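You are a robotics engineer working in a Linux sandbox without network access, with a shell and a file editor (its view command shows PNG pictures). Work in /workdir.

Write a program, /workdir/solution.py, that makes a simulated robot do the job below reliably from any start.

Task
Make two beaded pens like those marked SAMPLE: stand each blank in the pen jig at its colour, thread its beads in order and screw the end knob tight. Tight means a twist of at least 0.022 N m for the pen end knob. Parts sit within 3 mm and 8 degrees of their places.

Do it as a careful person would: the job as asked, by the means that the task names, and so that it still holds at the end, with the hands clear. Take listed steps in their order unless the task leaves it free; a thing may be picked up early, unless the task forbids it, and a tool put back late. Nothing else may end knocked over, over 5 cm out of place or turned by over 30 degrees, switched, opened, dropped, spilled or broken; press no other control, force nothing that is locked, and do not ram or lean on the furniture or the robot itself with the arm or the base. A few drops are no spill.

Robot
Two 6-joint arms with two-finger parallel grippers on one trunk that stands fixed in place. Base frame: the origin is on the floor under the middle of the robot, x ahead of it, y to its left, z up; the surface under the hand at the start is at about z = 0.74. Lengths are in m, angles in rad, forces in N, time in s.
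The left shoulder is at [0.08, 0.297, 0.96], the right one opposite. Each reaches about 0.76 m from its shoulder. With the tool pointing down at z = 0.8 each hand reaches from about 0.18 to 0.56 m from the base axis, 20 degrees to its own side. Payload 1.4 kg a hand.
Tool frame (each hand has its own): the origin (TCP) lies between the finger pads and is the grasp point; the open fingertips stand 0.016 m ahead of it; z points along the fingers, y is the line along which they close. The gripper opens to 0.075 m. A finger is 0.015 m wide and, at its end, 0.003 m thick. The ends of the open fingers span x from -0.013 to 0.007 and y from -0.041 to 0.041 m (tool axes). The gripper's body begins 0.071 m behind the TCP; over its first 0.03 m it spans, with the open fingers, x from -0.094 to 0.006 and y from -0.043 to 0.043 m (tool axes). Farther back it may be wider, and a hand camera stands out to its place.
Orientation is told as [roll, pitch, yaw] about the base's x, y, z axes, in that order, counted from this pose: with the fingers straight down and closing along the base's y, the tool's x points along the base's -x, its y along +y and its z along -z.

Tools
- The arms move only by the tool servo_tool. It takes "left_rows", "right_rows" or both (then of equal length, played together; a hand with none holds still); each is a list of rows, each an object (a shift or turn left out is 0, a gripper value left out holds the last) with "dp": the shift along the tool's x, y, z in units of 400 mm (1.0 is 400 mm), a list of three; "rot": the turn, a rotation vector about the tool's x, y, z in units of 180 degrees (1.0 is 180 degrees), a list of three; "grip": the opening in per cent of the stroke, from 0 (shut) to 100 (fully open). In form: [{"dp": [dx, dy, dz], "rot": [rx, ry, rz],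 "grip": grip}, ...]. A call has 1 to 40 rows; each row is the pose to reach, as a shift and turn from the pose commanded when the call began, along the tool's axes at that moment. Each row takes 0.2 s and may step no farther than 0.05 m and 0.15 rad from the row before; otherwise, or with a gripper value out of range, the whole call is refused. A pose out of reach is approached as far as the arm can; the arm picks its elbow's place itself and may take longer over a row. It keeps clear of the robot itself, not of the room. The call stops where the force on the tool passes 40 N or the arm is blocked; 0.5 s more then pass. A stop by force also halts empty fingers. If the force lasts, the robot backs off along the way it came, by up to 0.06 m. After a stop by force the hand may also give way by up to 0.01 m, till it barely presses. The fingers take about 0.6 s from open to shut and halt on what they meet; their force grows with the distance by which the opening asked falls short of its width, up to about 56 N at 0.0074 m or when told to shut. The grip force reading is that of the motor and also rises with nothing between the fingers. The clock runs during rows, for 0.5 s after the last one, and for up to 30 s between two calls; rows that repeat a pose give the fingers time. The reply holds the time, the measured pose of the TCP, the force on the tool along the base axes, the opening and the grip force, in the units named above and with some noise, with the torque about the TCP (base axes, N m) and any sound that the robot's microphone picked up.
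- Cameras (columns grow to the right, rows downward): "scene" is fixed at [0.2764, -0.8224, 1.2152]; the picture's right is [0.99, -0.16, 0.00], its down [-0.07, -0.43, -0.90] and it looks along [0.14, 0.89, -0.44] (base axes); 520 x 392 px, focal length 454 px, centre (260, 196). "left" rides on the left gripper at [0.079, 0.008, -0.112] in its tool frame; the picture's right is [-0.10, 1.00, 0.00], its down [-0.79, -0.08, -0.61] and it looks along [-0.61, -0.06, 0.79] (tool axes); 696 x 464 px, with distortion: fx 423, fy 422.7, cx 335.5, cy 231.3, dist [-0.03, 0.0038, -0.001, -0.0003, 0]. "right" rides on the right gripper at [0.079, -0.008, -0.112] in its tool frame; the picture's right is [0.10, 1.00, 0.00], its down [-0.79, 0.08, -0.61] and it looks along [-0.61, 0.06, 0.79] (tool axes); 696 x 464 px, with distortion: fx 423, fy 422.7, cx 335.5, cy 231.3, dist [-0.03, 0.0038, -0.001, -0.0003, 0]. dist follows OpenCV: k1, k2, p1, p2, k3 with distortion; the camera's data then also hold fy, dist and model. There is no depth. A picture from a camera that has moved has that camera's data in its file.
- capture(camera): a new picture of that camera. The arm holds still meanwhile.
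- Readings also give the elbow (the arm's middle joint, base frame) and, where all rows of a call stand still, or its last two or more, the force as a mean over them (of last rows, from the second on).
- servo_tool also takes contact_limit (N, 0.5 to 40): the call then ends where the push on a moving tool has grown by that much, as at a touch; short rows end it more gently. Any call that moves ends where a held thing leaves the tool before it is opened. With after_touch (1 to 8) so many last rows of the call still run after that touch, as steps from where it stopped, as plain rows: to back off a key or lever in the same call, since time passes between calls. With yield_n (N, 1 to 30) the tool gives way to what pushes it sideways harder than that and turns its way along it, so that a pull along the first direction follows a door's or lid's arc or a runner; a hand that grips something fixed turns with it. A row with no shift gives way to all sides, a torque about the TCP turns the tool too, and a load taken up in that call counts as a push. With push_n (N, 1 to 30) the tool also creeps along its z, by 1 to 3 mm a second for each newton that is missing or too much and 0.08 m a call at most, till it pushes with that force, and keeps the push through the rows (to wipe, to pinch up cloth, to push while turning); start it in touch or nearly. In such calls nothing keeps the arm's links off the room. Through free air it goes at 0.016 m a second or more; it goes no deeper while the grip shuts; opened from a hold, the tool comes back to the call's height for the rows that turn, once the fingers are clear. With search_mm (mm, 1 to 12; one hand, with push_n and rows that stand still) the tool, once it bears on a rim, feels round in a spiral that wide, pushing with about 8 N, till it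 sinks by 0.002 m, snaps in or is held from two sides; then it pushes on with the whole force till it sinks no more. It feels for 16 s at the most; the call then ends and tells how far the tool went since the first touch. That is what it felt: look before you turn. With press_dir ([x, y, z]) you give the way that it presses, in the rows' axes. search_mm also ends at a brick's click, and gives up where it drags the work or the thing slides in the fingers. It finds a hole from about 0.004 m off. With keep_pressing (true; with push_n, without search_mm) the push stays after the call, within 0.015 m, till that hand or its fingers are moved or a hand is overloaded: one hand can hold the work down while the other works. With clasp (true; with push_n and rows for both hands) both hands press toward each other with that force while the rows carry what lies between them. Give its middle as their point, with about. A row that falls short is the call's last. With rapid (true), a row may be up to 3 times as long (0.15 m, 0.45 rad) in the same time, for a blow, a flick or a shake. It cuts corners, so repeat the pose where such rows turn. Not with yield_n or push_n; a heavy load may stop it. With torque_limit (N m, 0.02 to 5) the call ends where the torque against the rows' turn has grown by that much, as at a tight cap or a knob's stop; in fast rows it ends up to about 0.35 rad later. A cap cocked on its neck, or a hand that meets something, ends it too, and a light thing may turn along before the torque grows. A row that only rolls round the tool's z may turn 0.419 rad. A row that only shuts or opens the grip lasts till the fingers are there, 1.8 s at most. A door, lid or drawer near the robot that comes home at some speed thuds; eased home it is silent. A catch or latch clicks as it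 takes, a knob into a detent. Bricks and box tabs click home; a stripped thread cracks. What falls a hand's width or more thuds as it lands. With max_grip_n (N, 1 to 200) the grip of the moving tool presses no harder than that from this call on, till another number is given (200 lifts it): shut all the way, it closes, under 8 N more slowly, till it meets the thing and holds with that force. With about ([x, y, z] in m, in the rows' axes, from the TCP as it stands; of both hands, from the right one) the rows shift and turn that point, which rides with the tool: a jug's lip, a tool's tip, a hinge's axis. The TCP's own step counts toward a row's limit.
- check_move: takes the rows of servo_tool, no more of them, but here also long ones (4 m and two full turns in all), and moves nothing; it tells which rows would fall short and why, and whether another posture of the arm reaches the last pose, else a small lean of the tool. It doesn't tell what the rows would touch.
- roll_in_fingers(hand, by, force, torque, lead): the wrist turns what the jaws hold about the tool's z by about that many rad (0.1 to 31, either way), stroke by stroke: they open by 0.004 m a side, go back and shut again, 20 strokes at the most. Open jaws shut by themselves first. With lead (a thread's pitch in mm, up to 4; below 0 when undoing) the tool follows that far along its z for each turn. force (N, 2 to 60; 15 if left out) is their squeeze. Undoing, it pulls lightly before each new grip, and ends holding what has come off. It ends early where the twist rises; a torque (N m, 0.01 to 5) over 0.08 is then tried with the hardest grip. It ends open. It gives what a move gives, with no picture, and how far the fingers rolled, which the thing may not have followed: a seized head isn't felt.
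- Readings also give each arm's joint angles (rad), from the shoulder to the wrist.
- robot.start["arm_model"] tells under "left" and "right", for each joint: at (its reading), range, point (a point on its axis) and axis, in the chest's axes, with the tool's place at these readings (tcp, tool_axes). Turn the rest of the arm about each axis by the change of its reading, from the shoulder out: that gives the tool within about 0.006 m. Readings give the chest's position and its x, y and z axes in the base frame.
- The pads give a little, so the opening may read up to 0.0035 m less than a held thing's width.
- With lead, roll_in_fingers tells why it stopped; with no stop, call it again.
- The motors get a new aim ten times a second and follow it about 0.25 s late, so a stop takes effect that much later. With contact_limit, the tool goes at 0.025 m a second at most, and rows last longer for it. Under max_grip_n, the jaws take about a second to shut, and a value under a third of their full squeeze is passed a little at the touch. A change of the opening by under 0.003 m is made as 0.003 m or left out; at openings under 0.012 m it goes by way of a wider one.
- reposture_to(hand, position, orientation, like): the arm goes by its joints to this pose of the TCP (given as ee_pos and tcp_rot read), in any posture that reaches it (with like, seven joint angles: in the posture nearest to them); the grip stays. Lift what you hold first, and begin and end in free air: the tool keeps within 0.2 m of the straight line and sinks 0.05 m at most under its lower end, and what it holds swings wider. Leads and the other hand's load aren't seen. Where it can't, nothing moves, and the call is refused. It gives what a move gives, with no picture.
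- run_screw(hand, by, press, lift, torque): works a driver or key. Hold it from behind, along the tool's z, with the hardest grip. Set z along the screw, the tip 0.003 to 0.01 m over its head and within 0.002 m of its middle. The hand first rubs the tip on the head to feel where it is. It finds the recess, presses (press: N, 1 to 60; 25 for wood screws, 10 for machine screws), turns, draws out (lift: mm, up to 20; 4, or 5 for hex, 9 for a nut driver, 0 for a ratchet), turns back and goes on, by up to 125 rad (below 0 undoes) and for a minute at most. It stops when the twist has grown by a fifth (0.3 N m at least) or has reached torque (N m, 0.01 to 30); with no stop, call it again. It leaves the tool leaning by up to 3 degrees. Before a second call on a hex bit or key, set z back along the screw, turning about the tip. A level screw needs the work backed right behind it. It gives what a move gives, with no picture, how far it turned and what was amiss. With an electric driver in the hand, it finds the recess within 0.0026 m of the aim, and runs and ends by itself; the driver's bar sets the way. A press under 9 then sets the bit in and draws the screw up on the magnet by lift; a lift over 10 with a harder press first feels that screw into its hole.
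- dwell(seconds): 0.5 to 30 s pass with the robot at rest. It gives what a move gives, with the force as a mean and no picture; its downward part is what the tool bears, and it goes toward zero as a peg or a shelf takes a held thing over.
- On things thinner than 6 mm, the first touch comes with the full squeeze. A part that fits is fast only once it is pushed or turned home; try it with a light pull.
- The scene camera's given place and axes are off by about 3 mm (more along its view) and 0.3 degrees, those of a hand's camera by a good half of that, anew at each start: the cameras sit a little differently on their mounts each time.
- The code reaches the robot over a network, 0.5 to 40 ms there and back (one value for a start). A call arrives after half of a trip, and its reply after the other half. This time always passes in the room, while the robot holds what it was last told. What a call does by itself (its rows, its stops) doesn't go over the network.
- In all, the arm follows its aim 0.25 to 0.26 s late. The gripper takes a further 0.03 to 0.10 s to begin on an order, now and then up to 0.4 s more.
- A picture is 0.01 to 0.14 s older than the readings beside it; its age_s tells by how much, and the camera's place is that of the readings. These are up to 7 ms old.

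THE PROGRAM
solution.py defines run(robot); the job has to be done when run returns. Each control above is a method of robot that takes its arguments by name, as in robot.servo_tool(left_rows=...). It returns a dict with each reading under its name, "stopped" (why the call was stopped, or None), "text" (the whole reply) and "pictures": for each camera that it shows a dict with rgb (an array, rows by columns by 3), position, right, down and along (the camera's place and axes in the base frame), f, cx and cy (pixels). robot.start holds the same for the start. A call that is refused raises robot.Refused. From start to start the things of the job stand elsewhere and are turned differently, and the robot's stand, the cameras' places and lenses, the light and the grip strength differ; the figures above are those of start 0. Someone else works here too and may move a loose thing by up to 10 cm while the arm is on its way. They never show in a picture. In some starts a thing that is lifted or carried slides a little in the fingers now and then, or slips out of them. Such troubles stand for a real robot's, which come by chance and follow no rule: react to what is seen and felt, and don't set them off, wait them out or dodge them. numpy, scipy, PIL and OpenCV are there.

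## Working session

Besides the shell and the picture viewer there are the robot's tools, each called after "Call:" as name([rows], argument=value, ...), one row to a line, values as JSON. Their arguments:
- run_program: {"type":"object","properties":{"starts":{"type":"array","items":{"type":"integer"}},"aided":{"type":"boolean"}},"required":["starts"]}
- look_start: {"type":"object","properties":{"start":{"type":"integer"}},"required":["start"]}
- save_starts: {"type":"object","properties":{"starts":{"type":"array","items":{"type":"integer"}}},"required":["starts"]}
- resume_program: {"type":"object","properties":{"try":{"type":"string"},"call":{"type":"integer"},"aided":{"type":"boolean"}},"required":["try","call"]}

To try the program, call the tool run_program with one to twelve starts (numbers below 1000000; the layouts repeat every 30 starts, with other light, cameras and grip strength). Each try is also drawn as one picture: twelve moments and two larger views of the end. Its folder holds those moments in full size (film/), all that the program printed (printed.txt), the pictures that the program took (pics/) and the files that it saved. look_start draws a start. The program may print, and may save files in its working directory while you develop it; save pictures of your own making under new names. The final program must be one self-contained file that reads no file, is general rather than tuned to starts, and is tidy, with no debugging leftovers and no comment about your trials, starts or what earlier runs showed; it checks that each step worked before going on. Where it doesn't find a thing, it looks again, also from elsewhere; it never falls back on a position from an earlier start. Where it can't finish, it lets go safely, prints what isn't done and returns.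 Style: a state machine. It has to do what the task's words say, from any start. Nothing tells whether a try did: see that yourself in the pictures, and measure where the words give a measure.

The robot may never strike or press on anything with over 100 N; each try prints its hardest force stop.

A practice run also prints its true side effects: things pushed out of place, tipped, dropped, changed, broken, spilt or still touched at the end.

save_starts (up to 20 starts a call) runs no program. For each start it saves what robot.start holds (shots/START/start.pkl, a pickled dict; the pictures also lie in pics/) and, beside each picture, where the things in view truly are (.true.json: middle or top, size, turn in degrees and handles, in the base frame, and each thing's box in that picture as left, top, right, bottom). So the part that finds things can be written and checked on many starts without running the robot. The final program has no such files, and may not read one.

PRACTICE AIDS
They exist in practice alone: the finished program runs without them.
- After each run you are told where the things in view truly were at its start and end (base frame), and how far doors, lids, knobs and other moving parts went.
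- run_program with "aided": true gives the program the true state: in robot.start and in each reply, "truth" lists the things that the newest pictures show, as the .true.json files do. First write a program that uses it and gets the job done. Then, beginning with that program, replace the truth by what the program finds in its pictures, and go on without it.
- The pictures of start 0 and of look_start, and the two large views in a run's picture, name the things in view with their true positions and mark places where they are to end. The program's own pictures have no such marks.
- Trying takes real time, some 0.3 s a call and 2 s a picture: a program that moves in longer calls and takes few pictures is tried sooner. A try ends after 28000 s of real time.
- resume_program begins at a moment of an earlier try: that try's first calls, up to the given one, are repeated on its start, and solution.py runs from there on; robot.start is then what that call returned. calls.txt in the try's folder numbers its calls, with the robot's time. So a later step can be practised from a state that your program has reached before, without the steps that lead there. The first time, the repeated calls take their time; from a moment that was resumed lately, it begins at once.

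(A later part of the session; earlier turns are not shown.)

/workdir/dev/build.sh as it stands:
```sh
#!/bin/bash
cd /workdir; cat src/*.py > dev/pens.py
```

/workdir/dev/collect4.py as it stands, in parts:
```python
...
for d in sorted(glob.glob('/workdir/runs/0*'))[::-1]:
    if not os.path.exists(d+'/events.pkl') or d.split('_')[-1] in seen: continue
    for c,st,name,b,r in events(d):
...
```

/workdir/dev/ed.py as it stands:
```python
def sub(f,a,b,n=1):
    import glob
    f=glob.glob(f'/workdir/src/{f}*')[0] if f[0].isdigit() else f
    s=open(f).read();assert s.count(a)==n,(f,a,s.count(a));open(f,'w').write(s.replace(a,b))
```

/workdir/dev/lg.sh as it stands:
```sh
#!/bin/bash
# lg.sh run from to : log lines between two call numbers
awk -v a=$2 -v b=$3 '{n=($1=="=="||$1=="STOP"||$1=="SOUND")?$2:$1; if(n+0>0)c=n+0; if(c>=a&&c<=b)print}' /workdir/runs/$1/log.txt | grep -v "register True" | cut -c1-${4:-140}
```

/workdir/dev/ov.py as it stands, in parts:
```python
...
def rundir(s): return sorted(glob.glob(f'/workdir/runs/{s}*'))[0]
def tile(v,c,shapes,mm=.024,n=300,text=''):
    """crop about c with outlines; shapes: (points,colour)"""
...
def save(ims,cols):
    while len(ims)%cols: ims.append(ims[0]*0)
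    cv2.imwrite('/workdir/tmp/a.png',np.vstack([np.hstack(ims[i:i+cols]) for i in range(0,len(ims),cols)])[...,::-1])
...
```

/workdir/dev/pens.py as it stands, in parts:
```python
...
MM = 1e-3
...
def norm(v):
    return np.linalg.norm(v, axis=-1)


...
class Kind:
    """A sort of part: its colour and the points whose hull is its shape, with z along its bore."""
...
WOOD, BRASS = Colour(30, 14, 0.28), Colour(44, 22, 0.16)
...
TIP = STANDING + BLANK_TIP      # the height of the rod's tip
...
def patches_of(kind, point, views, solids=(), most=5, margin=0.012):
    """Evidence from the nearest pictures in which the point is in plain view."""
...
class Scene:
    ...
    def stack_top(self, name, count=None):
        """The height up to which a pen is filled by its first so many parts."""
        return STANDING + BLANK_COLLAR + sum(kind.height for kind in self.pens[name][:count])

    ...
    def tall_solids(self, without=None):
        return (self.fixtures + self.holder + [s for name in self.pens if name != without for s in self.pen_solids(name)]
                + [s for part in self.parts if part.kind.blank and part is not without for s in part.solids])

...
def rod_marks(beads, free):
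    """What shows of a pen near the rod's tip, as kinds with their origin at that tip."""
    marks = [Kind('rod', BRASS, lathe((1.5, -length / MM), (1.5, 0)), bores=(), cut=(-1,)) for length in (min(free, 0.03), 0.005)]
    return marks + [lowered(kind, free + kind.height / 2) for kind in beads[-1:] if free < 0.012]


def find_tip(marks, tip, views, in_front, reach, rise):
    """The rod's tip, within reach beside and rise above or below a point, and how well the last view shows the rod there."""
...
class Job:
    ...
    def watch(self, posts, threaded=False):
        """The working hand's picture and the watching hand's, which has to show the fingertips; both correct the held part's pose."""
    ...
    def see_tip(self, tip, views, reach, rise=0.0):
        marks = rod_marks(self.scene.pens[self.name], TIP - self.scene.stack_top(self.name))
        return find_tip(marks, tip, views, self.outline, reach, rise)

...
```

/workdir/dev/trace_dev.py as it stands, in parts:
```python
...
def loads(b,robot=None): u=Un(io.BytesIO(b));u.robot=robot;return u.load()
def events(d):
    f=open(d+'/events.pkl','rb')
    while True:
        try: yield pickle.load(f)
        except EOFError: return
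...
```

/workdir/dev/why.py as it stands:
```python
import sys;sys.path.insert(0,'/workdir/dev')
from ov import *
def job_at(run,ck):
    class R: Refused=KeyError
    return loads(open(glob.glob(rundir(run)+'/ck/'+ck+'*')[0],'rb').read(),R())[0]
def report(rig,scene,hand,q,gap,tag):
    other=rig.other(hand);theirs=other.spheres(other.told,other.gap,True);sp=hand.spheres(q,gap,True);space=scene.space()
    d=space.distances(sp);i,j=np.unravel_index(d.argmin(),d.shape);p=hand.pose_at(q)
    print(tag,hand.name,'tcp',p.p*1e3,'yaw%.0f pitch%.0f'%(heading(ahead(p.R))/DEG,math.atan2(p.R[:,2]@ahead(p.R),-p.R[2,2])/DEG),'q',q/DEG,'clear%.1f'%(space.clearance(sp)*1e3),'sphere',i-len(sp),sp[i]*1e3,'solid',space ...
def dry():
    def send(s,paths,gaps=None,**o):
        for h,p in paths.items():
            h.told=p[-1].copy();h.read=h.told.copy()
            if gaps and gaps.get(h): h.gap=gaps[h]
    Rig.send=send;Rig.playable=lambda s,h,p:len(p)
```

```bash
cd /workdir; cat > dev/ttip.py <<'EOF'
import sys;sys.path.insert(0,'/workdir/dev')
from why import *
import pens as P
class Thin:
    @staticmethod
    def likeness(hsv):
        tone = np.dstack([3 * hsv[..., 1], 2 * np.log(hsv[..., 2] + 12)])
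        unlike = norm(tone - ndimage.median_filter(tone, (1, 29, 1), mode='nearest'))
        return BRASS.likeness(hsv) * np.clip((unlike - 0.06) / 0.12, 0, 1).astype(np.float32)
class Top:
    @staticmethod
    def likeness(hsv):
        return cv2.morphologyEx(BRASS.likeness(hsv), cv2.MORPH_TOPHAT, np.ones((1, 17)))
def variant(col,anchor):
    def f(beads,free,tip,views,in_front,reach,rise):
        P.BRASS=col
        try:
            marks=rod_marks(beads,free)
            return find_tip(marks,tip,views,in_front,reach,rise)
        finally: P.BRASS=BRASS
    return f
def cases(run,lo=0,hi=99999):
    d=rundir(run);cks=sorted((int(os.path.basename(f).split('_')[0]),os.path.basename(f)) for f in glob.glob(d+'/ck/*'));cache={}
    for c,st,name,b,r in events(d):
        if name!='find_tip' or not lo<=c<=hi: continue
        ck=[f for n,f in cks if n<c and ('thread' in f or 'start_knob' in f)][-1]
        if ck not in cache:
            j=job_at(run,ck);cache={ck:(j.scene.pens[j.name],TIP-j.scene.stack_top(j.name))}
        a,k=loads(b);r=loads(r)
        if len(a)!=6: continue
        yield c,cache[ck]+tuple(a[1:]),r
if __name__=='__main__':
    for c,a,r in cases('052_start87',742,850):
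        v=a[3][0];out=[]
        for f in (variant(BRASS,0),variant(Thin,0),variant(Top,0)):
            t=time.time();p,q=f(*a);out.append(f'{(p-r[0])*1e3} q{q:.2f} {time.time()-t:.2f}s')
        print(c,*out,sep=' | ')
EOF
python dev/ttip.py
```

```text
742 | [ 0.  0. -0.] q1.52 0.47s | [0.  0.  0.1] q1.56 0.49s | [ 0.   0.  -0.1] q1.54 0.41s
751 | [0.  0.1 0. ] q1.53 0.11s | [0.6 2.1 0. ] q1.60 0.14s | [0.6 2.2 0. ] q1.57 0.11s
760 | [-0.  0.  0.] q1.44 0.11s | [-0. -0.  0.] q1.49 0.14s | [0. 0. 0.] q1.45 0.11s
766 | [-0. -0.  0.] q1.53 0.12s | [ 0. -0.  0.] q1.57 0.15s | [0. 0. 0.] q1.54 0.11s
769 | [0.  0.1 0. ] q1.50 0.12s | [0.  0.2 0. ] q1.55 0.16s | [-1.  -3.7  0. ] q1.54 0.12s
773 | [-0. -0. -0.] q1.51 0.41s | [ 0.   0.1 -0. ] q1.55 0.47s | [-0.   0.  -0.1] q1.52 0.41s
780 | [0. 0. 0.] q1.53 0.11s | [0.8 2.8 0. ] q1.49 0.14s | [0.8 2.8 0. ] q1.46 0.11s
785 | [-0. -0.  0.] q1.56 0.11s | [0. 0. 0.] q1.60 0.14s | [0.  0.1 0. ] q1.56 0.12s
790 | [-0. -0.  0.] q1.51 0.11s | [0.1 0.3 0. ] q1.54 0.14s | [0.1 0.2 0. ] q1.51 0.11s
793 | [-0. -0.  0.] q1.45 0.12s | [-0.4 -1.2  0. ] q1.51 0.15s | [-1.1 -3.9  0. ] q1.43 0.12s
797 | [-0.1 -0.  -0.1] q1.50 0.41s | [ 0.1  0.1 -0.1] q1.51 0.48s | [-0.1 -0.1 -0.1] q1.52 0.41s
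807 | [-0.  -0.1  0. ] q1.55 0.11s | [0.8 2.7 0. ] q1.50 0.14s | [0.8 2.7 0. ] q1.48 0.11s
814 | [-0. -0.  0.] q1.55 0.12s | [0. 0. 0.] q1.60 0.14s | [-0.  0.  0.] q1.56 0.11s
821 | [-0. -0.  0.] q1.59 0.11s | [0. 0. 0.] q1.64 0.14s | [0. 0. 0.] q1.60 0.11s
824 | [-0. -0.  0.] q1.57 0.12s | [0.1 0.3 0. ] q1.63 0.16s | [-0.9 -3.6  0. ] q1.60 0.12s
828 | [0.  0.1 0.1] q1.56 0.43s | [ 1.5  4.6 -0.1] q1.54 0.48s | [ 1.4  4.6 -0.2] q1.52 0.41s
833 | [-0. -0.  0.] q1.59 0.11s | [0.1 0.2 0. ] q1.64 0.14s | [0.1 0.2 0. ] q1.60 0.11s
838 | [0. 0. 0.] q1.59 0.12s | [0.1 0.4 0. ] q1.64 0.14s | [0.1 0.4 0. ] q1.60 0.11s
843 | [0. 0. 0.] q1.54 0.12s | [-0.2 -0.5  0. ] q1.58 0.15s | [0.1 0.3 0. ] q1.54 0.11s
846 | [0.3 0.9 0. ] q1.35 0.12s | [0.3 0.9 0. ] q1.43 0.17s | [0.4 1.1 0. ] q1.38 0.13s
```

```bash
cd /workdir; cat > dev/ttip2.py <<'EOF'
from ttip import *
import pickle as pk
runs=[os.path.basename(d) for d in sorted(glob.glob('/workdir/runs/*')) if os.path.basename(d)[:3] in ('039','041','043','049','052') and os.path.exists(d+'/events.pkl')]
out=[]
for run in runs[int(sys.argv[1])::2]:
  try:
    n=0
    for c,a,r in cases(run):
        ps=[variant(k,0)(*a) for k in (BRASS,Thin,Top)];n+=1
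        out.append((run,c,a[1],a[5+1],ps))
        if max(norm(p[0]-ps[0][0]) for p in ps)>.0008: print(run,c,f'free{a[1]*1e3:.0f} rise{a[6]*1e3:.0f}',*[f'{(p-ps[0][0])*1e3} q{q:.2f}' for p,q in ps],flush=True)
    print('--',run,n,flush=True)
  except Exception as e: print(run,repr(e))
pk.dump(out,open(f'/workdir/tmp/tip{sys.argv[1]}.pkl','wb'))
EOF
cd dev; export OMP_NUM_THREADS=1 OPENBLAS_NUM_THREADS=1; (timeout 570 python ttip2.py 0 > ../tmp/t0.txt 2>&1 &  timeout 570 python ttip2.py 1 > ../tmp/t1.txt 2>&1; wait); cat ../tmp/t0.txt ../tmp/t1.txt | cut -c1-150
```

```text
039_start61 223 free60 rise2 [0. 0. 0.] q1.67 [ 0.  -0.  -1.1] q1.62 [ 0.  -0.  -0.1] q1.66
039_start61 231 free60 rise2 [0. 0. 0.] q1.68 [-0.  -0.  -0.9] q1.65 [0. 0. 0.] q1.68
039_start61 318 free30 rise6 [0. 0. 0.] q1.40 [ 0.2  0.2 -1.5] q1.36 [-0.   0.  -0.2] q1.41
-- 039_start61 42
039_start63 224 free60 rise2 [0. 0. 0.] q1.41 [-0.2  0.2 -0.1] q1.42 [-0.2  0.1 -0.8] q1.41
-- 039_start63 46
039_start70 168 free76 rise2 [0. 0. 0.] q0.96 [0.  0.  0.7] q1.35 [0. 0. 1.] q1.01
039_start70 497 free51 rise2 [0. 0. 0.] q1.19 [-0.  -0.  -0.2] q1.45 [-0.  -0.   0.9] q1.19
-- 039_start70 43
039_start78 900 free6 rise2 [0. 0. 0.] q0.20 [-1.  -5.7 -4.5] q0.07 [-1.  -5.4 -4.5] q0.10
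039_start78 908 free6 rise2 [0. 0. 0.] q0.11 [ 1.3 -0.1 -0.3] q0.08 [ 0.1  3.8 -1.6] q0.02
039_start78 921 free6 rise6 [0. 0. 0.] q0.29 [ 1.4 -0.5 -0.4] q0.20 [-0.1 -5.6  4.4] q0.14
039_start78 926 free6 rise6 [0. 0. 0.] q1.06 [ 1.6 -0.3  0. ] q1.11 [0.  0.  0.2] q1.09
039_start78 934 free6 rise2 [0. 0. 0.] q0.89 [ 1.5 -0.3  0.5] q1.09 [-0.   0.   0.2] q0.95
-- 039_start78 50
-- 041_start41 19
041_start50 503 free60 rise6 [0. 0. 0.] q0.89 [-0.2 -0.1  0.2] q1.08 [ 0.1 -0.1 -2.9] q1.00
-- 041_start50 12
043_start36 521 free22 rise0 [0. 0. 0.] q1.52 [-1.4  2.4  0. ] q1.51 [-1.3  2.4  0. ] q1.48
043_start36 527 free22 rise0 [0. 0. 0.] q1.55 [-1.6  2.7  0. ] q1.71 [-1.6  2.7  0. ] q1.68
043_start36 530 free22 rise0 [0. 0. 0.] q1.50 [-1.7  2.7  0. ] q1.54 [-1.6  2.7  0. ] q1.51
043_start36 542 free22 rise0 [0. 0. 0.] q1.34 [-1.6  2.6  0. ] q1.41 [-1.6  2.6  0. ] q1.40
043_start36 547 free22 rise0 [0. 0. 0.] q1.44 [-1.6  2.8  0. ] q1.53 [-1.6  2.6  0. ] q1.51
043_start36 550 free22 rise0 [0. 0. 0.] q1.41 [-2.2  3.5  0. ] q1.45 [-2.1  3.4  0. ] q1.42
043_start36 561 free22 rise0 [0. 0. 0.] q1.53 [-1.6  2.6  0. ] q1.53 [-1.6  2.6  0. ] q1.51
043_start36 570 free22 rise0 [0. 0. 0.] q1.41 [-2.4  3.9  0. ] q1.47 [-2.4  3.8  0. ] q1.44
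043_start36 577 free22 rise0 [0. 0. 0.] q1.42 [-3.   4.9  0. ] q1.45 [-1.4  2.3  0. ] q1.45
043_start36 580 free22 rise0 [0. 0. 0.] q1.26 [ 1.4 -2.4  0. ] q1.31 [ 1.5 -2.6  0. ] q1.34
043_start36 680 free30 rise6 [0. 0. 0.] q1.10 [ 2.2 -6.8  0.9] q1.17 [ 2.1 -7.1 -0.5] q1.07
043_start36 686 free30 rise0 [0. 0. 0.] q1.16 [-1.   2.9  0. ] q1.30 [0. 0. 0.] q1.15
-- 043_start36 54
-- 043_start43 0
043_start45 696 free6 rise6 [0. 0. 0.] q0.03 [ 0.6  0.2 -0.2] q0.28 [11.6 11.2 14.4] q0.06
043_start45 701 free6 rise6 [0. 0. 0.] q0.53 [-3.3  1.3  0.8] q0.29 [2.2 0.5 0.3] q0.21
043_start45 706 free6 rise6 [0. 0. 0.] q0.22 [-1.4 -0.7  2.5] q0.09 [12.  11.3 14.5] q0.09
043_start45 716 free6 rise6 [0. 0. 0.] q0.58 [-6.7 -0.1  0.5] q0.64 [0. 0. 0.] q0.20
043_start45 721 free6 rise6 [0. 0. 0.] q0.71 [-0.   0.  -0.3] q0.68 [ 9.6 -8.6 -1.1] q0.16
043_start45 826 free6 rise6 [0. 0. 0.] q0.52 [  0.9 -10.8  -0.2] q0.32 [9.9 1.9 6.1] q0.94
043_start45 831 free6 rise6 [0. 0. 0.] q0.58 [ 0.7  2.3 -0. ] q0.53 [ 0.1 -0.  -1.3] q0.24
043_start45 836 free6 rise6 [0. 0. 0.] q0.50 [ 1.4  2.5 -0.1] q0.41 [ 0.8  0.2 -0. ] q0.17
043_start45 846 free6 rise6 [0. 0. 0.] q0.63 [-0.1 -0.1 -0. ] q0.52 [-0.9 -3.4 -0.8] q0.25
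043_start45 917 free6 rise6 [0. 0. 0.] q1.15 [-9.5 -0.2 -3.8] q0.45 [-0.1  0.4  0. ] q1.14
-- 043_start45 68
-- 049_start34 35
049_start39 221 free76 rise0 [0. 0. 0.] q0.96 [0.9 0.5 0. ] q1.20 [0. 0. 0.] q0.95
049_start39 232 free76 rise0 [0. 0. 0.] q1.02 [1.  0.5 0. ] q1.20 [0. 0. 0.] q1.01
049_start39 402 free22 rise6 [0. 0. 0.] q0.89 [ 1.2  0.6 -1. ] q1.10 [ 0.1 -0.  -0.1] q0.90
049_start39 490 free61 rise6 [0. 0. 0.] q1.09 [0.  0.  2.7] q1.44 [0.  0.  0.1] q1.06
-- 049_start39 39
-- 049_start53 80
049_start55 782 free30 rise0 [0. 0. 0.] q1.06 [-1.4  2.5  0. ] q1.05 [0. 0. 0.] q1.06
-- 049_start55 39
052_start59 518 free61 rise6 [0. 0. 0.] q0.93 [-0.1  0.1  1.8] q1.48 [0. 0. 0.] q0.92
-- 052_start59 39
052_start71 933 free6 rise0 [0. 0. 0.] q0.05 [-0.3 -0.3  0. ] q0.04 [ 0.3 -5.8  0. ] q1.04
052_start71 939 free6 rise0 [0. 0. 0.] q0.03 [-0.2 -0.8  0. ] q0.02 [ 0.2 -6.2  0. ] q1.10
-- 052_start71 80
-- 052_start75 38
-- 052_start81 43
039_start62 187 free76 rise2 [0. 0. 0.] q1.13 [-0.  -0.  -1.1] q1.42 [-0. -0.  0.] q1.10
039_start62 565 free30 rise2 [0. 0. 0.] q1.17 [0.  0.1 1. ] q1.57 [ 0. -0. -0.] q1.15
-- 039_start62 44
039_start65 224 free60 rise0 [0. 0. 0.] q1.62 [-0.6  1.6  0. ] q1.62 [0. 0. 0.] q1.62
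039_start65 554 free30 rise6 [0. 0. 0.] q1.33 [ 0.1 -0.1  1.6] q1.38 [ 0.  -0.  -0.3] q1.41
039_start65 562 free30 rise2 [0. 0. 0.] q1.21 [-7.3  6.4 -5.5] q-0.00 [-6.9  6.  -6.1] q-0.02
039_start65 608 free30 rise6 [0. 0. 0.] q1.19 [-0.1 -0.   1.3] q1.34 [-0.  -0.  -0.1] q1.18
039_start65 632 free30 rise6 [0. 0. 0.] q1.27 [ 0.  -0.   0.8] q1.30 [ 0.  -0.   1.6] q1.36
039_start65 649 free30 rise2 [0. 0. 0.] q1.37 [-0.1  0.  -1.2] q1.29 [-0.1  0.  -1.1] q1.29
039_start65 670 free30 rise2 [0. 0. 0.] q0.91 [-5.6  4.9  3.1] q0.01 [ 0.   0.  -0.2] q0.90
039_start65 679 free30 rise2 [0. 0. 0.] q1.00 [ 0.1 -0.1  1. ] q1.05 [ 0.  -0.1  0.8] q1.04
039_start65 748 free30 rise2 [0. 0. 0.] q1.10 [-0.2  0.6 -2.6] q1.00 [-0.   0.  -0.4] q1.09
039_start65 757 free30 rise2 [0. 0. 0.] q1.11 [ 0.  -0.  -0.4] q1.03 [ 0.1 -0.1  0.9] q1.14
039_start65 803 free30 rise6 [0. 0. 0.] q1.13 [-0.   0.  -0.8] q1.11 [ 0.  -0.   0.4] q1.19
-- 039_start65 101
039_start76 379 free22 rise2 [0. 0. 0.] q1.47 [ 3.4 -1.6 -0. ] q1.46 [ 3.4 -1.5  0.4] q1.51
039_start76 388 free22 rise0 [0. 0. 0.] q1.06 [-1.3  0.5  0. ] q1.12 [0. 0. 0.] q1.18
039_start76 850 free6 rise6 [0. 0. 0.] q0.21 [2.3 0.5 6.4] q1.00 [0. 0. 0.] q0.21
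039_start76 855 free6 rise6 [0. 0. 0.] q0.63 [13.4 -2.   1.4] q0.65 [  1.1 -14.2  -7.3] q0.78
039_start76 860 free6 rise6 [0. 0. 0.] q0.12 [-0.4  3.3 -1.2] q0.08 [-6.2  9.3  4.3] q0.06
039_start76 893 free6 rise6 [0. 0. 0.] q0.69 [-2.1  0.5 -8.7] q0.31 [-2.3  2.  -9.9] q0.39
039_start76 898 free6 rise6 [0. 0. 0.] q0.58 [-0.8  5.3 -0.7] q0.57 [-0.   0.2 -0.4] q0.22
039_start76 903 free6 rise6 [0. 0. 0.] q0.44 [0.1 0.1 0. ] q0.53 [-2.3  0.7 -9.8] q0.30
039_start76 918 free6 rise2 [0. 0. 0.] q0.53 [-0.3  4.2 -2. ] q0.27 [-0.5  5.3 -2. ] q0.04
039_start76 927 free6 rise2 [0. 0. 0.] q0.50 [-0.4  4.8 -0.3] q0.25 [-0.6  0.1  1.7] q0.19
039_start76 939 free6 rise6 [0. 0. 0.] q0.01 [ 0.1 -1.1  0.6] q0.02 [-2.1  1.6  2.4] q-0.02
039_start76 956 free6 rise2 [0. 0. 0.] q0.01 [-1.8  2.9  5.9] q-0.01 [-1.6  2.9  5.7] q-0.01
-- 039_start76 75
-- 039_start97 72
-- 041_start47 42
-- 041_start52 45
-- 043_start42 41
-- 043_start44 42
-- 043_start49 38
-- 049_start38 47
-- 049_start51 43
049_start54 201 free76 rise6 [0. 0. 0.] q0.60 [0.  0.1 1.9] q1.19 [-0.  -0.   0.1] q0.59
049_start54 332 free76 rise6 [0. 0. 0.] q0.52 [-1.  -0.3  0.4] q1.34 [-0.   0.   0.1] q0.51
049_start54 386 free60 rise6 [0. 0. 0.] q0.63 [-0.   0.1  0.1] q1.10 [ 0.1  0.  -2.5] q0.50
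049_start54 558 free22 rise6 [0. 0. 0.] q0.45 [ 9.8 -7.1  2.7] q1.22 [ 9.8 -7.1  2.5] q0.42
049_start54 640 free76 rise6 [0. 0. 0.] q0.48 [-4.7  7.8 -3.7] q1.45 [-4.6  7.6 -6.3] q0.56
049_start54 650 free76 rise6 [0. 0. 0.] q0.49 [-4.5  7.7 -4. ] q1.37 [-4.2  7.6 -6.7] q0.60
049_start54 659 free76 rise6 [0. 0. 0.] q0.53 [-4.5  7.8 -3.7] q1.47 [-4.6  7.8 -3.7] q0.59
049_start54 664 free76 rise6 [0. 0. 0.] q0.68 [-0.2  0.   2.8] q1.47 [0. 0. 0.] q0.64
049_start54 669 free76 rise6 [0. 0. 0.] q0.68 [0.  0.1 2.6] q1.36 [ 0.   0.  -0.1] q0.66
049_start54 711 free61 rise6 [0. 0. 0.] q0.65 [0.  0.2 2.4] q1.41 [ 0. -0.  0.] q0.60
049_start54 716 free61 rise6 [0. 0. 0.] q0.72 [0.  0.1 0.3] q1.53 [-0.  -0.  -1.9] q0.63
049_start54 721 free61 rise6 [0. 0. 0.] q0.76 [0.2 0.1 1.9] q1.24 [-0.1 -0.  -0. ] q0.75
-- 049_start54 49
-- 049_start56 43
052_start66 213 free60 rise6 [0. 0. 0.] q1.23 [0.3 0.1 2. ] q1.29 [ 0.  -0.  -0.1] q1.24
052_start66 292 free76 rise6 [0. 0. 0.] q1.31 [-1.5  2.5 -0.1] q1.24 [-1.5  2.5 -0.3] q1.29
052_start66 340 free61 rise6 [0. 0. 0.] q1.40 [ 0.1 -0.1  2.8] q1.24 [ 0.1 -0.1  1.8] q1.47
052_start66 482 free22 rise0 [0. 0. 0.] q1.22 [-1.5  2.6  0. ] q1.17 [-1.5  2.6  0. ] q1.18
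052_start66 488 free22 rise0 [0. 0. 0.] q1.44 [-2.2  3.8  0. ] q1.50 [-2.2  3.7  0. ] q1.51
052_start66 494 free22 rise0 [0. 0. 0.] q1.44 [-0.6  1.   0. ] q1.44 [ 0. -0.  0.] q1.46
052_start66 497 free22 rise0 [0. 0. 0.] q1.32 [-0.2  0.3  0. ] q1.32 [ 1.4 -2.3  0. ] q1.32
052_start66 510 free22 rise0 [0. 0. 0.] q1.02 [-1.5  2.6  0. ] q0.95 [-1.5  2.6  0. ] q0.96
052_start66 515 free22 rise0 [0. 0. 0.] q1.33 [-2.1  3.7  0. ] q1.29 [-0.6  1.   0. ] q1.35
052_start66 519 free22 rise0 [0. 0. 0.] q1.27 [-0.4  0.7  0. ] q1.27 [0.1 0.  0. ] q1.29
052_start66 522 free22 rise0 [0. 0. 0.] q1.09 [-2.6  4.3  0. ] q1.09 [ 1.4 -2.3  0. ] q1.10
052_start66 533 free22 rise0 [0. 0. 0.] q1.17 [-1.6  2.6  0. ] q1.13 [-1.6  2.6  0. ] q1.15
052_start66 539 free22 rise0 [0. 0. 0.] q1.10 [-2.3  4.1  0. ] q1.09 [-2.3  4.   0. ] q1.11
```

```bash
cd /workdir/dev; cat > ttip3.py <<'EOF'
from ttip import *
ims=[]
for spec in sys.argv[2:]:
    run,cs=spec.split(':')
    for cc in cs.split(','):
        for c,a,r in cases(run,int(cc),int(cc)):
            m=rod_marks(a[0],a[1]);ps=[variant(k,0)(*a) for k in (BRASS,Thin)]
            for v in a[3]: ims.append(tile(v,ps[0][0]-.005*UP,[(m[0].points+p[0],col) for p,col in zip(ps,((0,255,0),(255,0,0)))],n=250,text=f'{run[-2:]} q{ps[0][1]:.2f} {ps[1][1]:.2f}'))
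save(ims,int(sys.argv[1]))
EOF
rm -f ../tmp/a.png; python ttip3.py 6 043_start36:521,527,680,686 052_start66:292,340,482,510 049_start55:782 049_start54:640,558,664 039_start65:224,562,670 039_start76:379 039_start78:926,934 043_start45:917 049_start39:221 052_start71:933
```

```text
(no output)
```

View /workdir/tmp/a.png

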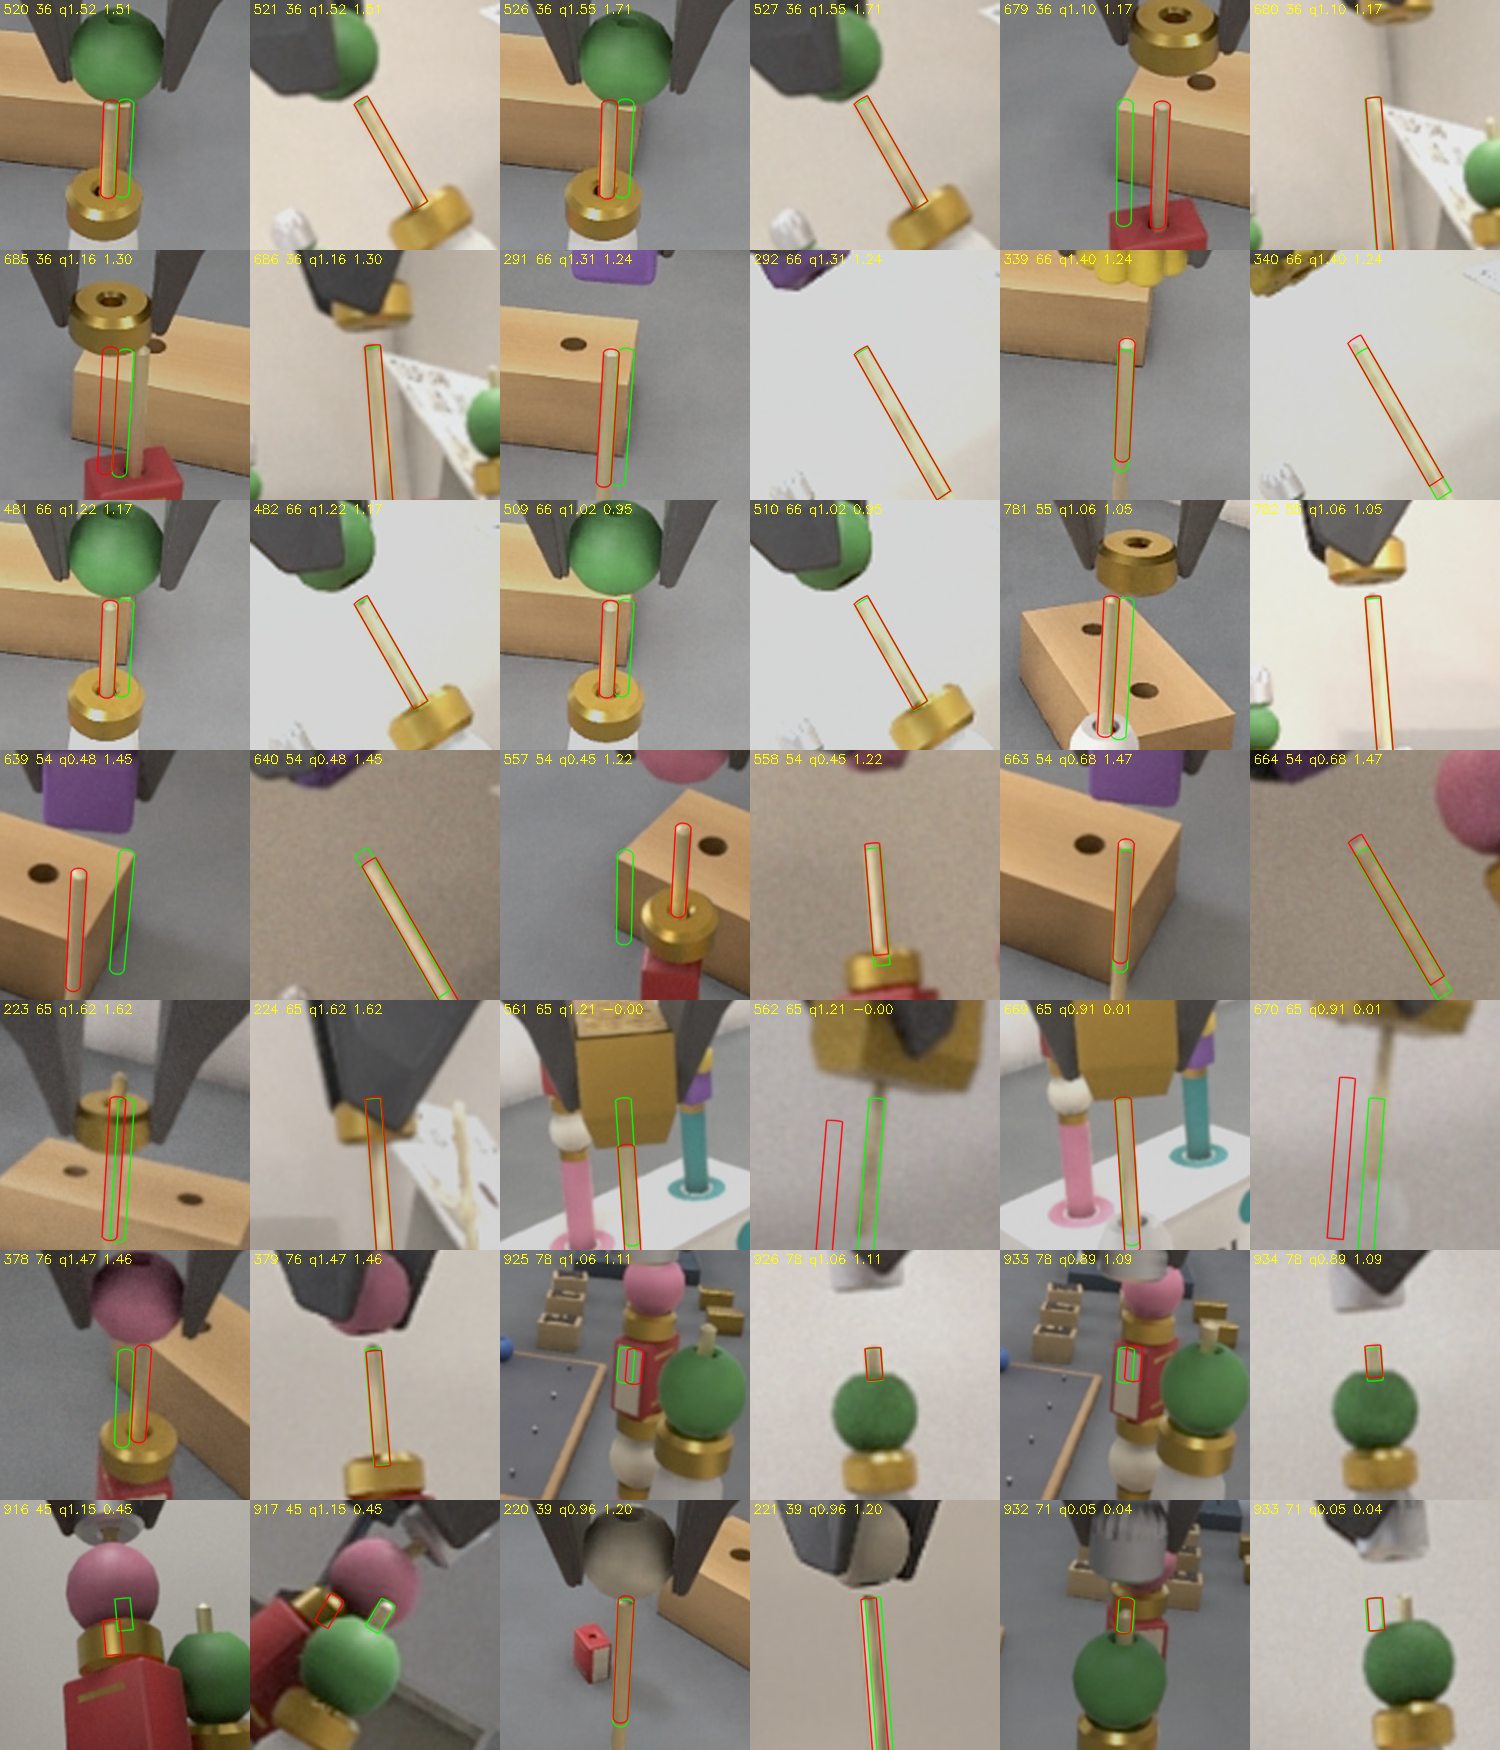

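```bash
cd /workdir; cat dev/ed.py; python - <<'EOF'
import sys;sys.path.insert(0,'dev')
from ed import sub
sub('50','''def lathe(*profile):''','''class Slender:
    """Stands in for the colour of an upright rod: brass, and unlike what lies left and right of it, such as wood."""

    @staticmethod
    def likeness(hsv):
        tone = np.dstack([3 * hsv[..., 1], 2 * np.log(hsv[..., 2] + 12)])
        unlike = norm(tone - ndimage.median_filter(tone, (1, 29, 1), mode='nearest'))
        return BRASS.likeness(hsv) * np.clip((unlike - 0.06) / 0.12, 0, 1).astype(np.float32)


def lathe(*profile):''')
sub('50','''def to_hsv(rgb):''','''def rod_piece(low, high, cut=(-1, 1)):
    """The stretch of an upright rod between two heights."""
    return Kind('rod', Slender, lathe((1.5, low / MM), (1.5, high / MM)), bores=(), cut=cut)


def to_hsv(rgb):''')
sub('60','''        half = kind.height / 2 / MM - 1
        patches = patches_of(Kind('rod', BRASS, lathe((1.5, -half), (1.5, half)), bores=(), cut=(-1, 1)), point, views, self.tall_solids(name))''','''        patches = patches_of(rod_piece(MM - kind.height / 2, kind.height / 2 - MM), point, views, self.tall_solids(name))''')
sub('75','''    marks = [Kind('rod', BRASS, lathe((1.5, -length / MM), (1.5, 0)), bores=(), cut=(-1,)) for length in (min(free, 0.03), 0.005)]''','''    marks = [rod_piece(-length, 0, cut=(-1,)) for length in (min(free, 0.03), 0.005)]''')
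sub('75','''    beyond = Kind('rod', BRASS, lathe((1.5, 1.5), (1.5, 6)), bores=(), cut=(-1, 1))
''','''    beyond = rod_piece(0.0015, 0.006)
''')
EOF
sh dev/build.sh; sh dev/lg.sh 052_start71 905 990 170
```

```text
def sub(f,a,b,n=1):
    import glob
    f=glob.glob(f'/workdir/src/{f}*')[0] if f[0].isdigit() else f
    s=open(f).read();assert s.count(a)==n,(f,a,s.count(a));open(f,'w').write(s.replace(a,b))
   909 follow_loose d[-0.4  2.2  1.3] e[0.5 2.4 1.4] T0
   910 settle n1 miss[1.6 1.1 5.8]
   911 follow_loose d[-0.8  2.9  0.8] e[0.1 3.1 0.9] T0
   913 settle n2 miss[ 0.3 -0.3 -0.2]
   914 follow_loose d[-0.3  0.7 -0.1] e[-0.2  3.9  0.8] T0
   916 grip 13.3 F13.3 z761.2
   918 follow_held n1 q1.51 seen0.63 loc[ 3.6  0.4 11.5] tilt1.1 e[-0.3  5.3  3.2] T1
== 918 start_knob ('teal', 5) t1059 real1254
   924 settle n1 miss[-0.  -0.1  1.5]
   926 follow_held n2 q1.53 seen0.66 loc[ 4.1  0.1 11.9] tilt0.2 e[ 2.   6.4 -1.4] T1
   926 find_tip q1.19 d[-0.8  8.8 -1.6] at[495.9 -66.5 908.4] foot[ 1.1 -9.2 15.5]
   931 settle n5 miss[0.1 0.  0.5]
   933 follow_held n2 q1.50 seen0.66 loc[ 6.9 -0.1  7.2] tilt0.0 e[ 3.   4.6 -1.8] T1
   933 find_tip q0.04 d[ 0.3 -0.7  0. ] at[496.2 -67.1 908.4] foot[-0.  -4.5  7.8]
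   937 settle n4 miss[ 0.2 -0.7  0.4]
   939 follow_held n2 q1.64 seen0.65 loc[ 6.9 -0.1  7. ] tilt0.1 e[ 3.  -0.1  0.1] T1
   939 find_tip q0.05 d[ 0.3 -0.1  0. ] at[496.2 -66.5 908.4] foot[-0.2 -0.7  6. ]
== 943 test_knob ('teal', 5) t1094 real1297
   945 find_marks green ball q1.42 seen0.88 d[ 4.7 -5.6  1. ] at[504.5 -67.1 891.3] foot[-4.7  5.6 11. ]
   950 find_marks green ball q1.53 seen1.00 d[-1.8 -1.6 -5.1] at[497.5 -71.  893.9] foot[-2.6  7.3 16.1]
   950 find_marks green ball q1.19 seen1.00 d[-1.   0.6 -1. ] at[503.6 -66.6 890.3] foot[-8.7  2.8 19.8]
== 950 start_knob ('teal', 5) t1099 real1305
   957 settle n1 miss[-0.5  0.9  1.5]
   959 follow_held n2 q1.58 seen0.61 loc[6.8 0.  6.1] tilt0.3 e[ 3.  -0.2 -0.2] T9
   959 find_tip q1.25 d[-0.4  1.5 -0.4] at[496.4 -73.7 909.6] foot[-0.3 -1.1 15.6]
   962 settle n3 miss[-0.  -0.1 -0.9]
   964 follow_held n2 q1.50 seen0.64 loc[ 7.1 -0.3  6.3] tilt0.0 e[ 2.7 -0.9 -0.4] T9
   964 find_tip q1.21 d[ 0.1 -0.2  0. ] at[496.4 -73.9 909.6] foot[0.2 0.  4.3]
== 968 test_knob ('teal', 5) t1125 real1334
   970 find_marks green ball q1.47 seen0.97 d[-0.8  0.4 -0.9] at[499.8 -71.8 894.4] foot[ 0.8 -0.4 12.9]
   975 find_marks green ball q1.40 seen0.93 d[ 0.3 -0.2  0.3] at[495.2 -74.2 901.9] foot[ 0.8 -0.  12.5]
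   975 find_marks green ball q1.47 seen0.96 d[1.2 1.9 4. ] at[501.  -69.9 898.4] foot[-5.  -4.4 16. ]
== 978 tighten ('teal', 6) t1135 real1349
   983 find_marks teal blank q1.19 seen1.00 d[0.6 2.6 0. ] at[497.3 -72.6 795. ]
   987 settle n3 miss[-0.3 -1.4  0.8]
   988 grip 11.0 F23.7 z804.8
```

```bash
cd /workdir; rm -f tmp/a.png; python dev/ov.py 6 find_tip 052_start71:915-975
```

```text
(no output)
```

View /workdir/tmp/a.png

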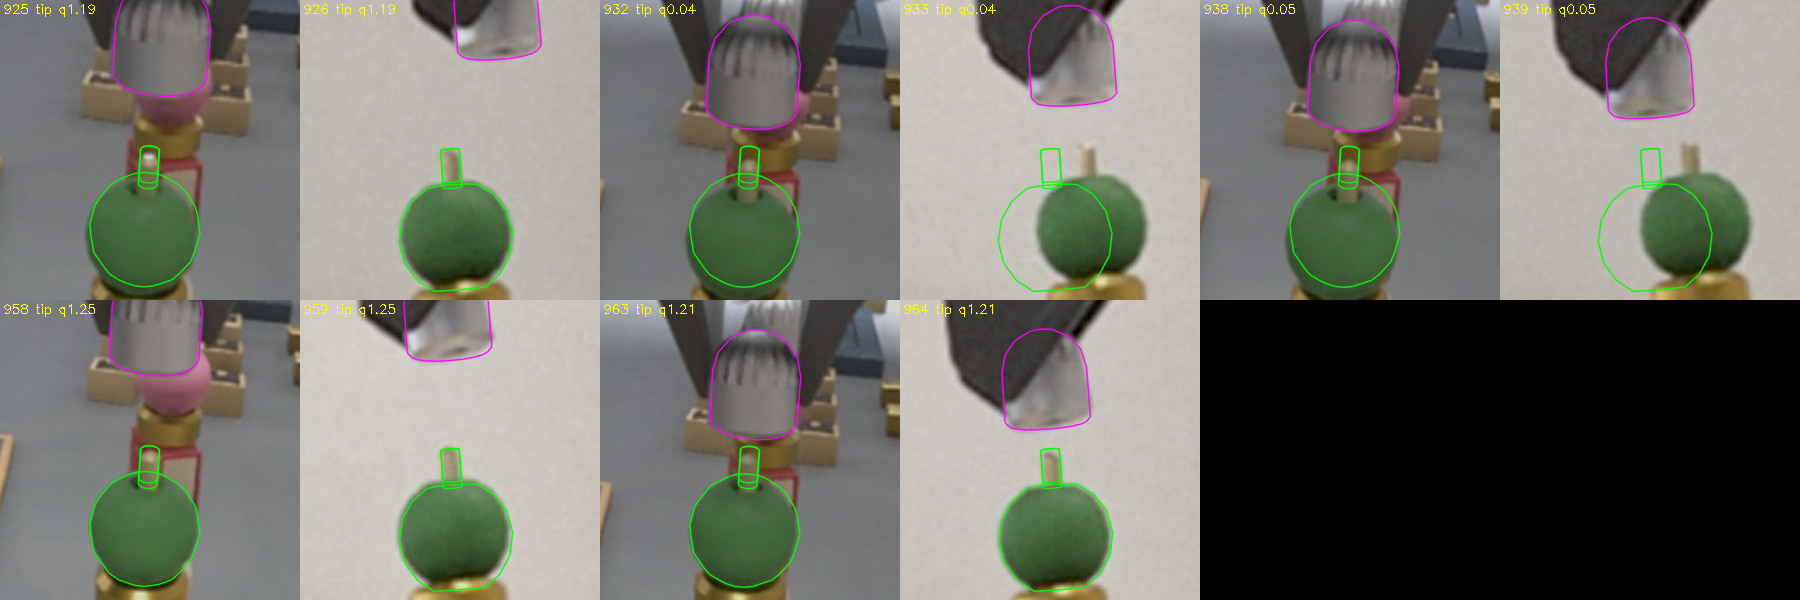

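```bash
cd /workdir; python - <<'EOF'
import sys;sys.path.insert(0,'dev')
from ed import sub
sub('80','''            seen, quality = self.see_tip(tip, self.watch(posts), 0.003)
            tip = seen if quality > 0.6 else tip
''','''            views = self.watch(posts)
            sightings = (self.see_tip(tip, views, reach) for reach in (0.003, 0.011))
            tip = next((seen for seen, quality in sightings if quality > 0.6), tip)
''')
EOF
sh dev/build.sh; grep -n "==\|: " runs/052_start59/log.txt | cut -c1-120 | tail -40; ls runs/052_start59/ck | sort -n | tr '\n' ' '; cat dev/m.py
```

```text
387:   TEXT 731 left hand would fall short: row 6, 7, 8, 9, 10, 11, 12, 13, 14, 15, 16, 17, 18, 19 (row 6: the arm would
388:   TEXT 732 left hand would fall short: row 6, 7, 8, 9, 10, 11, 12, 13, 14, 15, 16, 17, 18 (row 6: the arm would mee
389:   TEXT 733 left hand would fall short: row 6, 7, 8, 9, 10, 11, 12, 13, 14, 15, 16, 17, 18 (row 6: the arm would mee
390:   TEXT 734 left hand would fall short: row 6, 7, 8, 9, 10, 11, 12, 13, 14, 15, 16 (row 6: the arm would meet the ro
391:   TEXT 735 left hand would fall short: row 6, 7, 8, 9, 10, 11, 12, 13, 14, 15, 16 (row 6: the arm would meet the ro
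392:   TEXT 736 left hand would fall short: row 6, 7, 8, 9, 10, 11, 12, 13, 14, 15, 16, 17, 18, 19, 20 (row 6: the arm w
393:   TEXT 737 left hand would fall short: row 6, 7, 8, 9, 10, 11, 12, 13, 14, 15, 16, 17, 18, 19, 20 (row 6: the arm w
399:== 743 inspect ('teal', 3) t866 real991
400:inspect: no gold spacer is in view
401:== 743 recover ('teal', 3) t866 real991
403:== 752 survey ('teal', 3) t881 real1001
405:== 797 inspect ('teal', 3) t917 real1057
416:== 811 inspect ('teal', 3) t957 real1082
422:== 817 inspect ('teal', 3) t966 real1089
428:== 823 inspect ('teal', 3) t973 real1095
429:inspect: no gold spacer is in view
430:== 823 recover ('teal', 3) t973 real1095
432:== 832 survey ('teal', 3) t989 real1105
434:== 877 inspect ('teal', 3) t1024 real1155
445:== 891 inspect ('teal', 3) t1056 real1176
456:== 903 inspect ('teal', 3) t1076 real1190
462:== 909 inspect ('teal', 3) t1085 real1197
468:== 915 inspect ('teal', 3) t1092 real1203
469:inspect: no gold spacer is in view
470:== 915 recover ('teal', 3) t1092 real1203
472:== 924 survey ('teal', 3) t1106 real1215
474:== 969 inspect ('teal', 3) t1142 real1262
485:== 983 inspect ('teal', 3) t1180 real1286
491:== 989 inspect ('teal', 3) t1190 real1293
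497:== 995 inspect ('teal', 3) t1196 real1298
498:inspect: no gold spacer is in view
499:== 995 recover ('teal', 3) t1196 real1298
501:== 1004 survey ('teal', 3) t1210 real1307
503:== 1049 inspect ('pink', 5) t1246 real1355
509:== 1057 pick ('pink', 5) t1270 real1366
518:== 1071 start_knob ('pink', 5) t1285 real1378
531:== 1094 test_knob ('pink', 5) t1315 real1423
535:== 1103 tighten ('pink', 6) t1324 real1440
541:== 1135 finish ('pink', 6) t1372 real1530
543:Not done: the teal pen lacks gold spacer, green ball, end knob.
0_survey.pkl 57_choose.pkl 57_inspect.pkl 65_pick.pkl 85_stand.pkl 99_choose.pkl 99_inspect.pkl 107_pick.pkl 122_stand.pkl 146_choose.pkl 146_inspect.pkl 154_pick.pkl 170_thread.pkl 197_choose.pkl 197_inspect.pkl 205_pick.pkl 222_thread.pkl 255_choose.pkl 255_inspect.pkl 263_pick.pkl 277_thread.pkl 305_choose.pkl 305_inspect.pkl 313_pick.pkl 347_thread.pkl 373_choose.pkl 373_inspect.pkl 381_pick.pkl 394_thread.pkl 422_choose.pkl 422_inspect.pkl 430_pick.pkl 445_thread.pkl 476_choose.pkl 476_inspect.pkl 484_pick.pkl 499_thread.pkl 542_choose.pkl 542_inspect.pkl 550_pick.pkl 565_thread.pkl 607_choose.pkl 607_inspect.pkl 619_inspect.pkl 631_inspect.pkl 637_inspect.pkl 643_inspect.pkl 643_recover.pkl 652_survey.pkl 697_choose.pkl 697_inspect.pkl 711_inspect.pkl 717_inspect.pkl 723_inspect.pkl 743_inspect.pkl 743_recover.pkl 752_survey.pkl 797_choose.pkl 797_inspect.pkl 811_inspect.pkl 817_inspect.pkl 823_inspect.pkl 823_recover.pkl 832_survey.pkl 877_choose.pkl 877_inspect.pkl 891_inspect.pkl 903_inspect.pkl 909_inspect.pkl 915_inspect.pkl 915_recover.pkl 924_survey.pkl 969_choose.pkl 969_inspect.pkl 983_inspect.pkl 989_inspect.pkl 995_inspect.pkl 995_recover.pkl 1004_survey.pkl 1049_choose.pkl 1049_inspect.pkl 1057_pick.pkl 1071_start_knob.pkl 1094_test_knob.pkl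 1103_choose.pkl 1103_tighten.pkl 1135_choose.pkl 1135_finish.pkl import sys,cv2,numpy as np,glob
# m.py run cols scale calls...   (upright hand pictures of a traced run)
run=glob.glob(f'/workdir/runs/{sys.argv[1]}*')[0];cols,sc=int(sys.argv[2]),float(sys.argv[3]);ims=[]
have=sorted(int(f.split('/')[-1][:-4]) for f in glob.glob(run+'/v/*.jpg'));calls=[]
for a in sys.argv[4:]:
    lo,hi=(a.split('-')*2)[:2];calls+=[c for c in have if int(lo)<=c<=int(hi)]
for c in calls:
    im=cv2.resize(cv2.imread(f'{run}/v/{c}.jpg')[::-1,::-1],None,fx=sc,fy=sc,interpolation=cv2.INTER_CUBIC if sc>1 else cv2.INTER_AREA)
    cv2.putText(im,str(c),(4,16),0,.55,(0,255,255),1);ims.append(im)
while len(ims)%cols: ims.append(ims[0]*0)
cv2.imwrite('/workdir/tmp/a.png',np.vstack([np.hstack(ims[i:i+cols]) for i in range(0,len(ims),cols)]))
```

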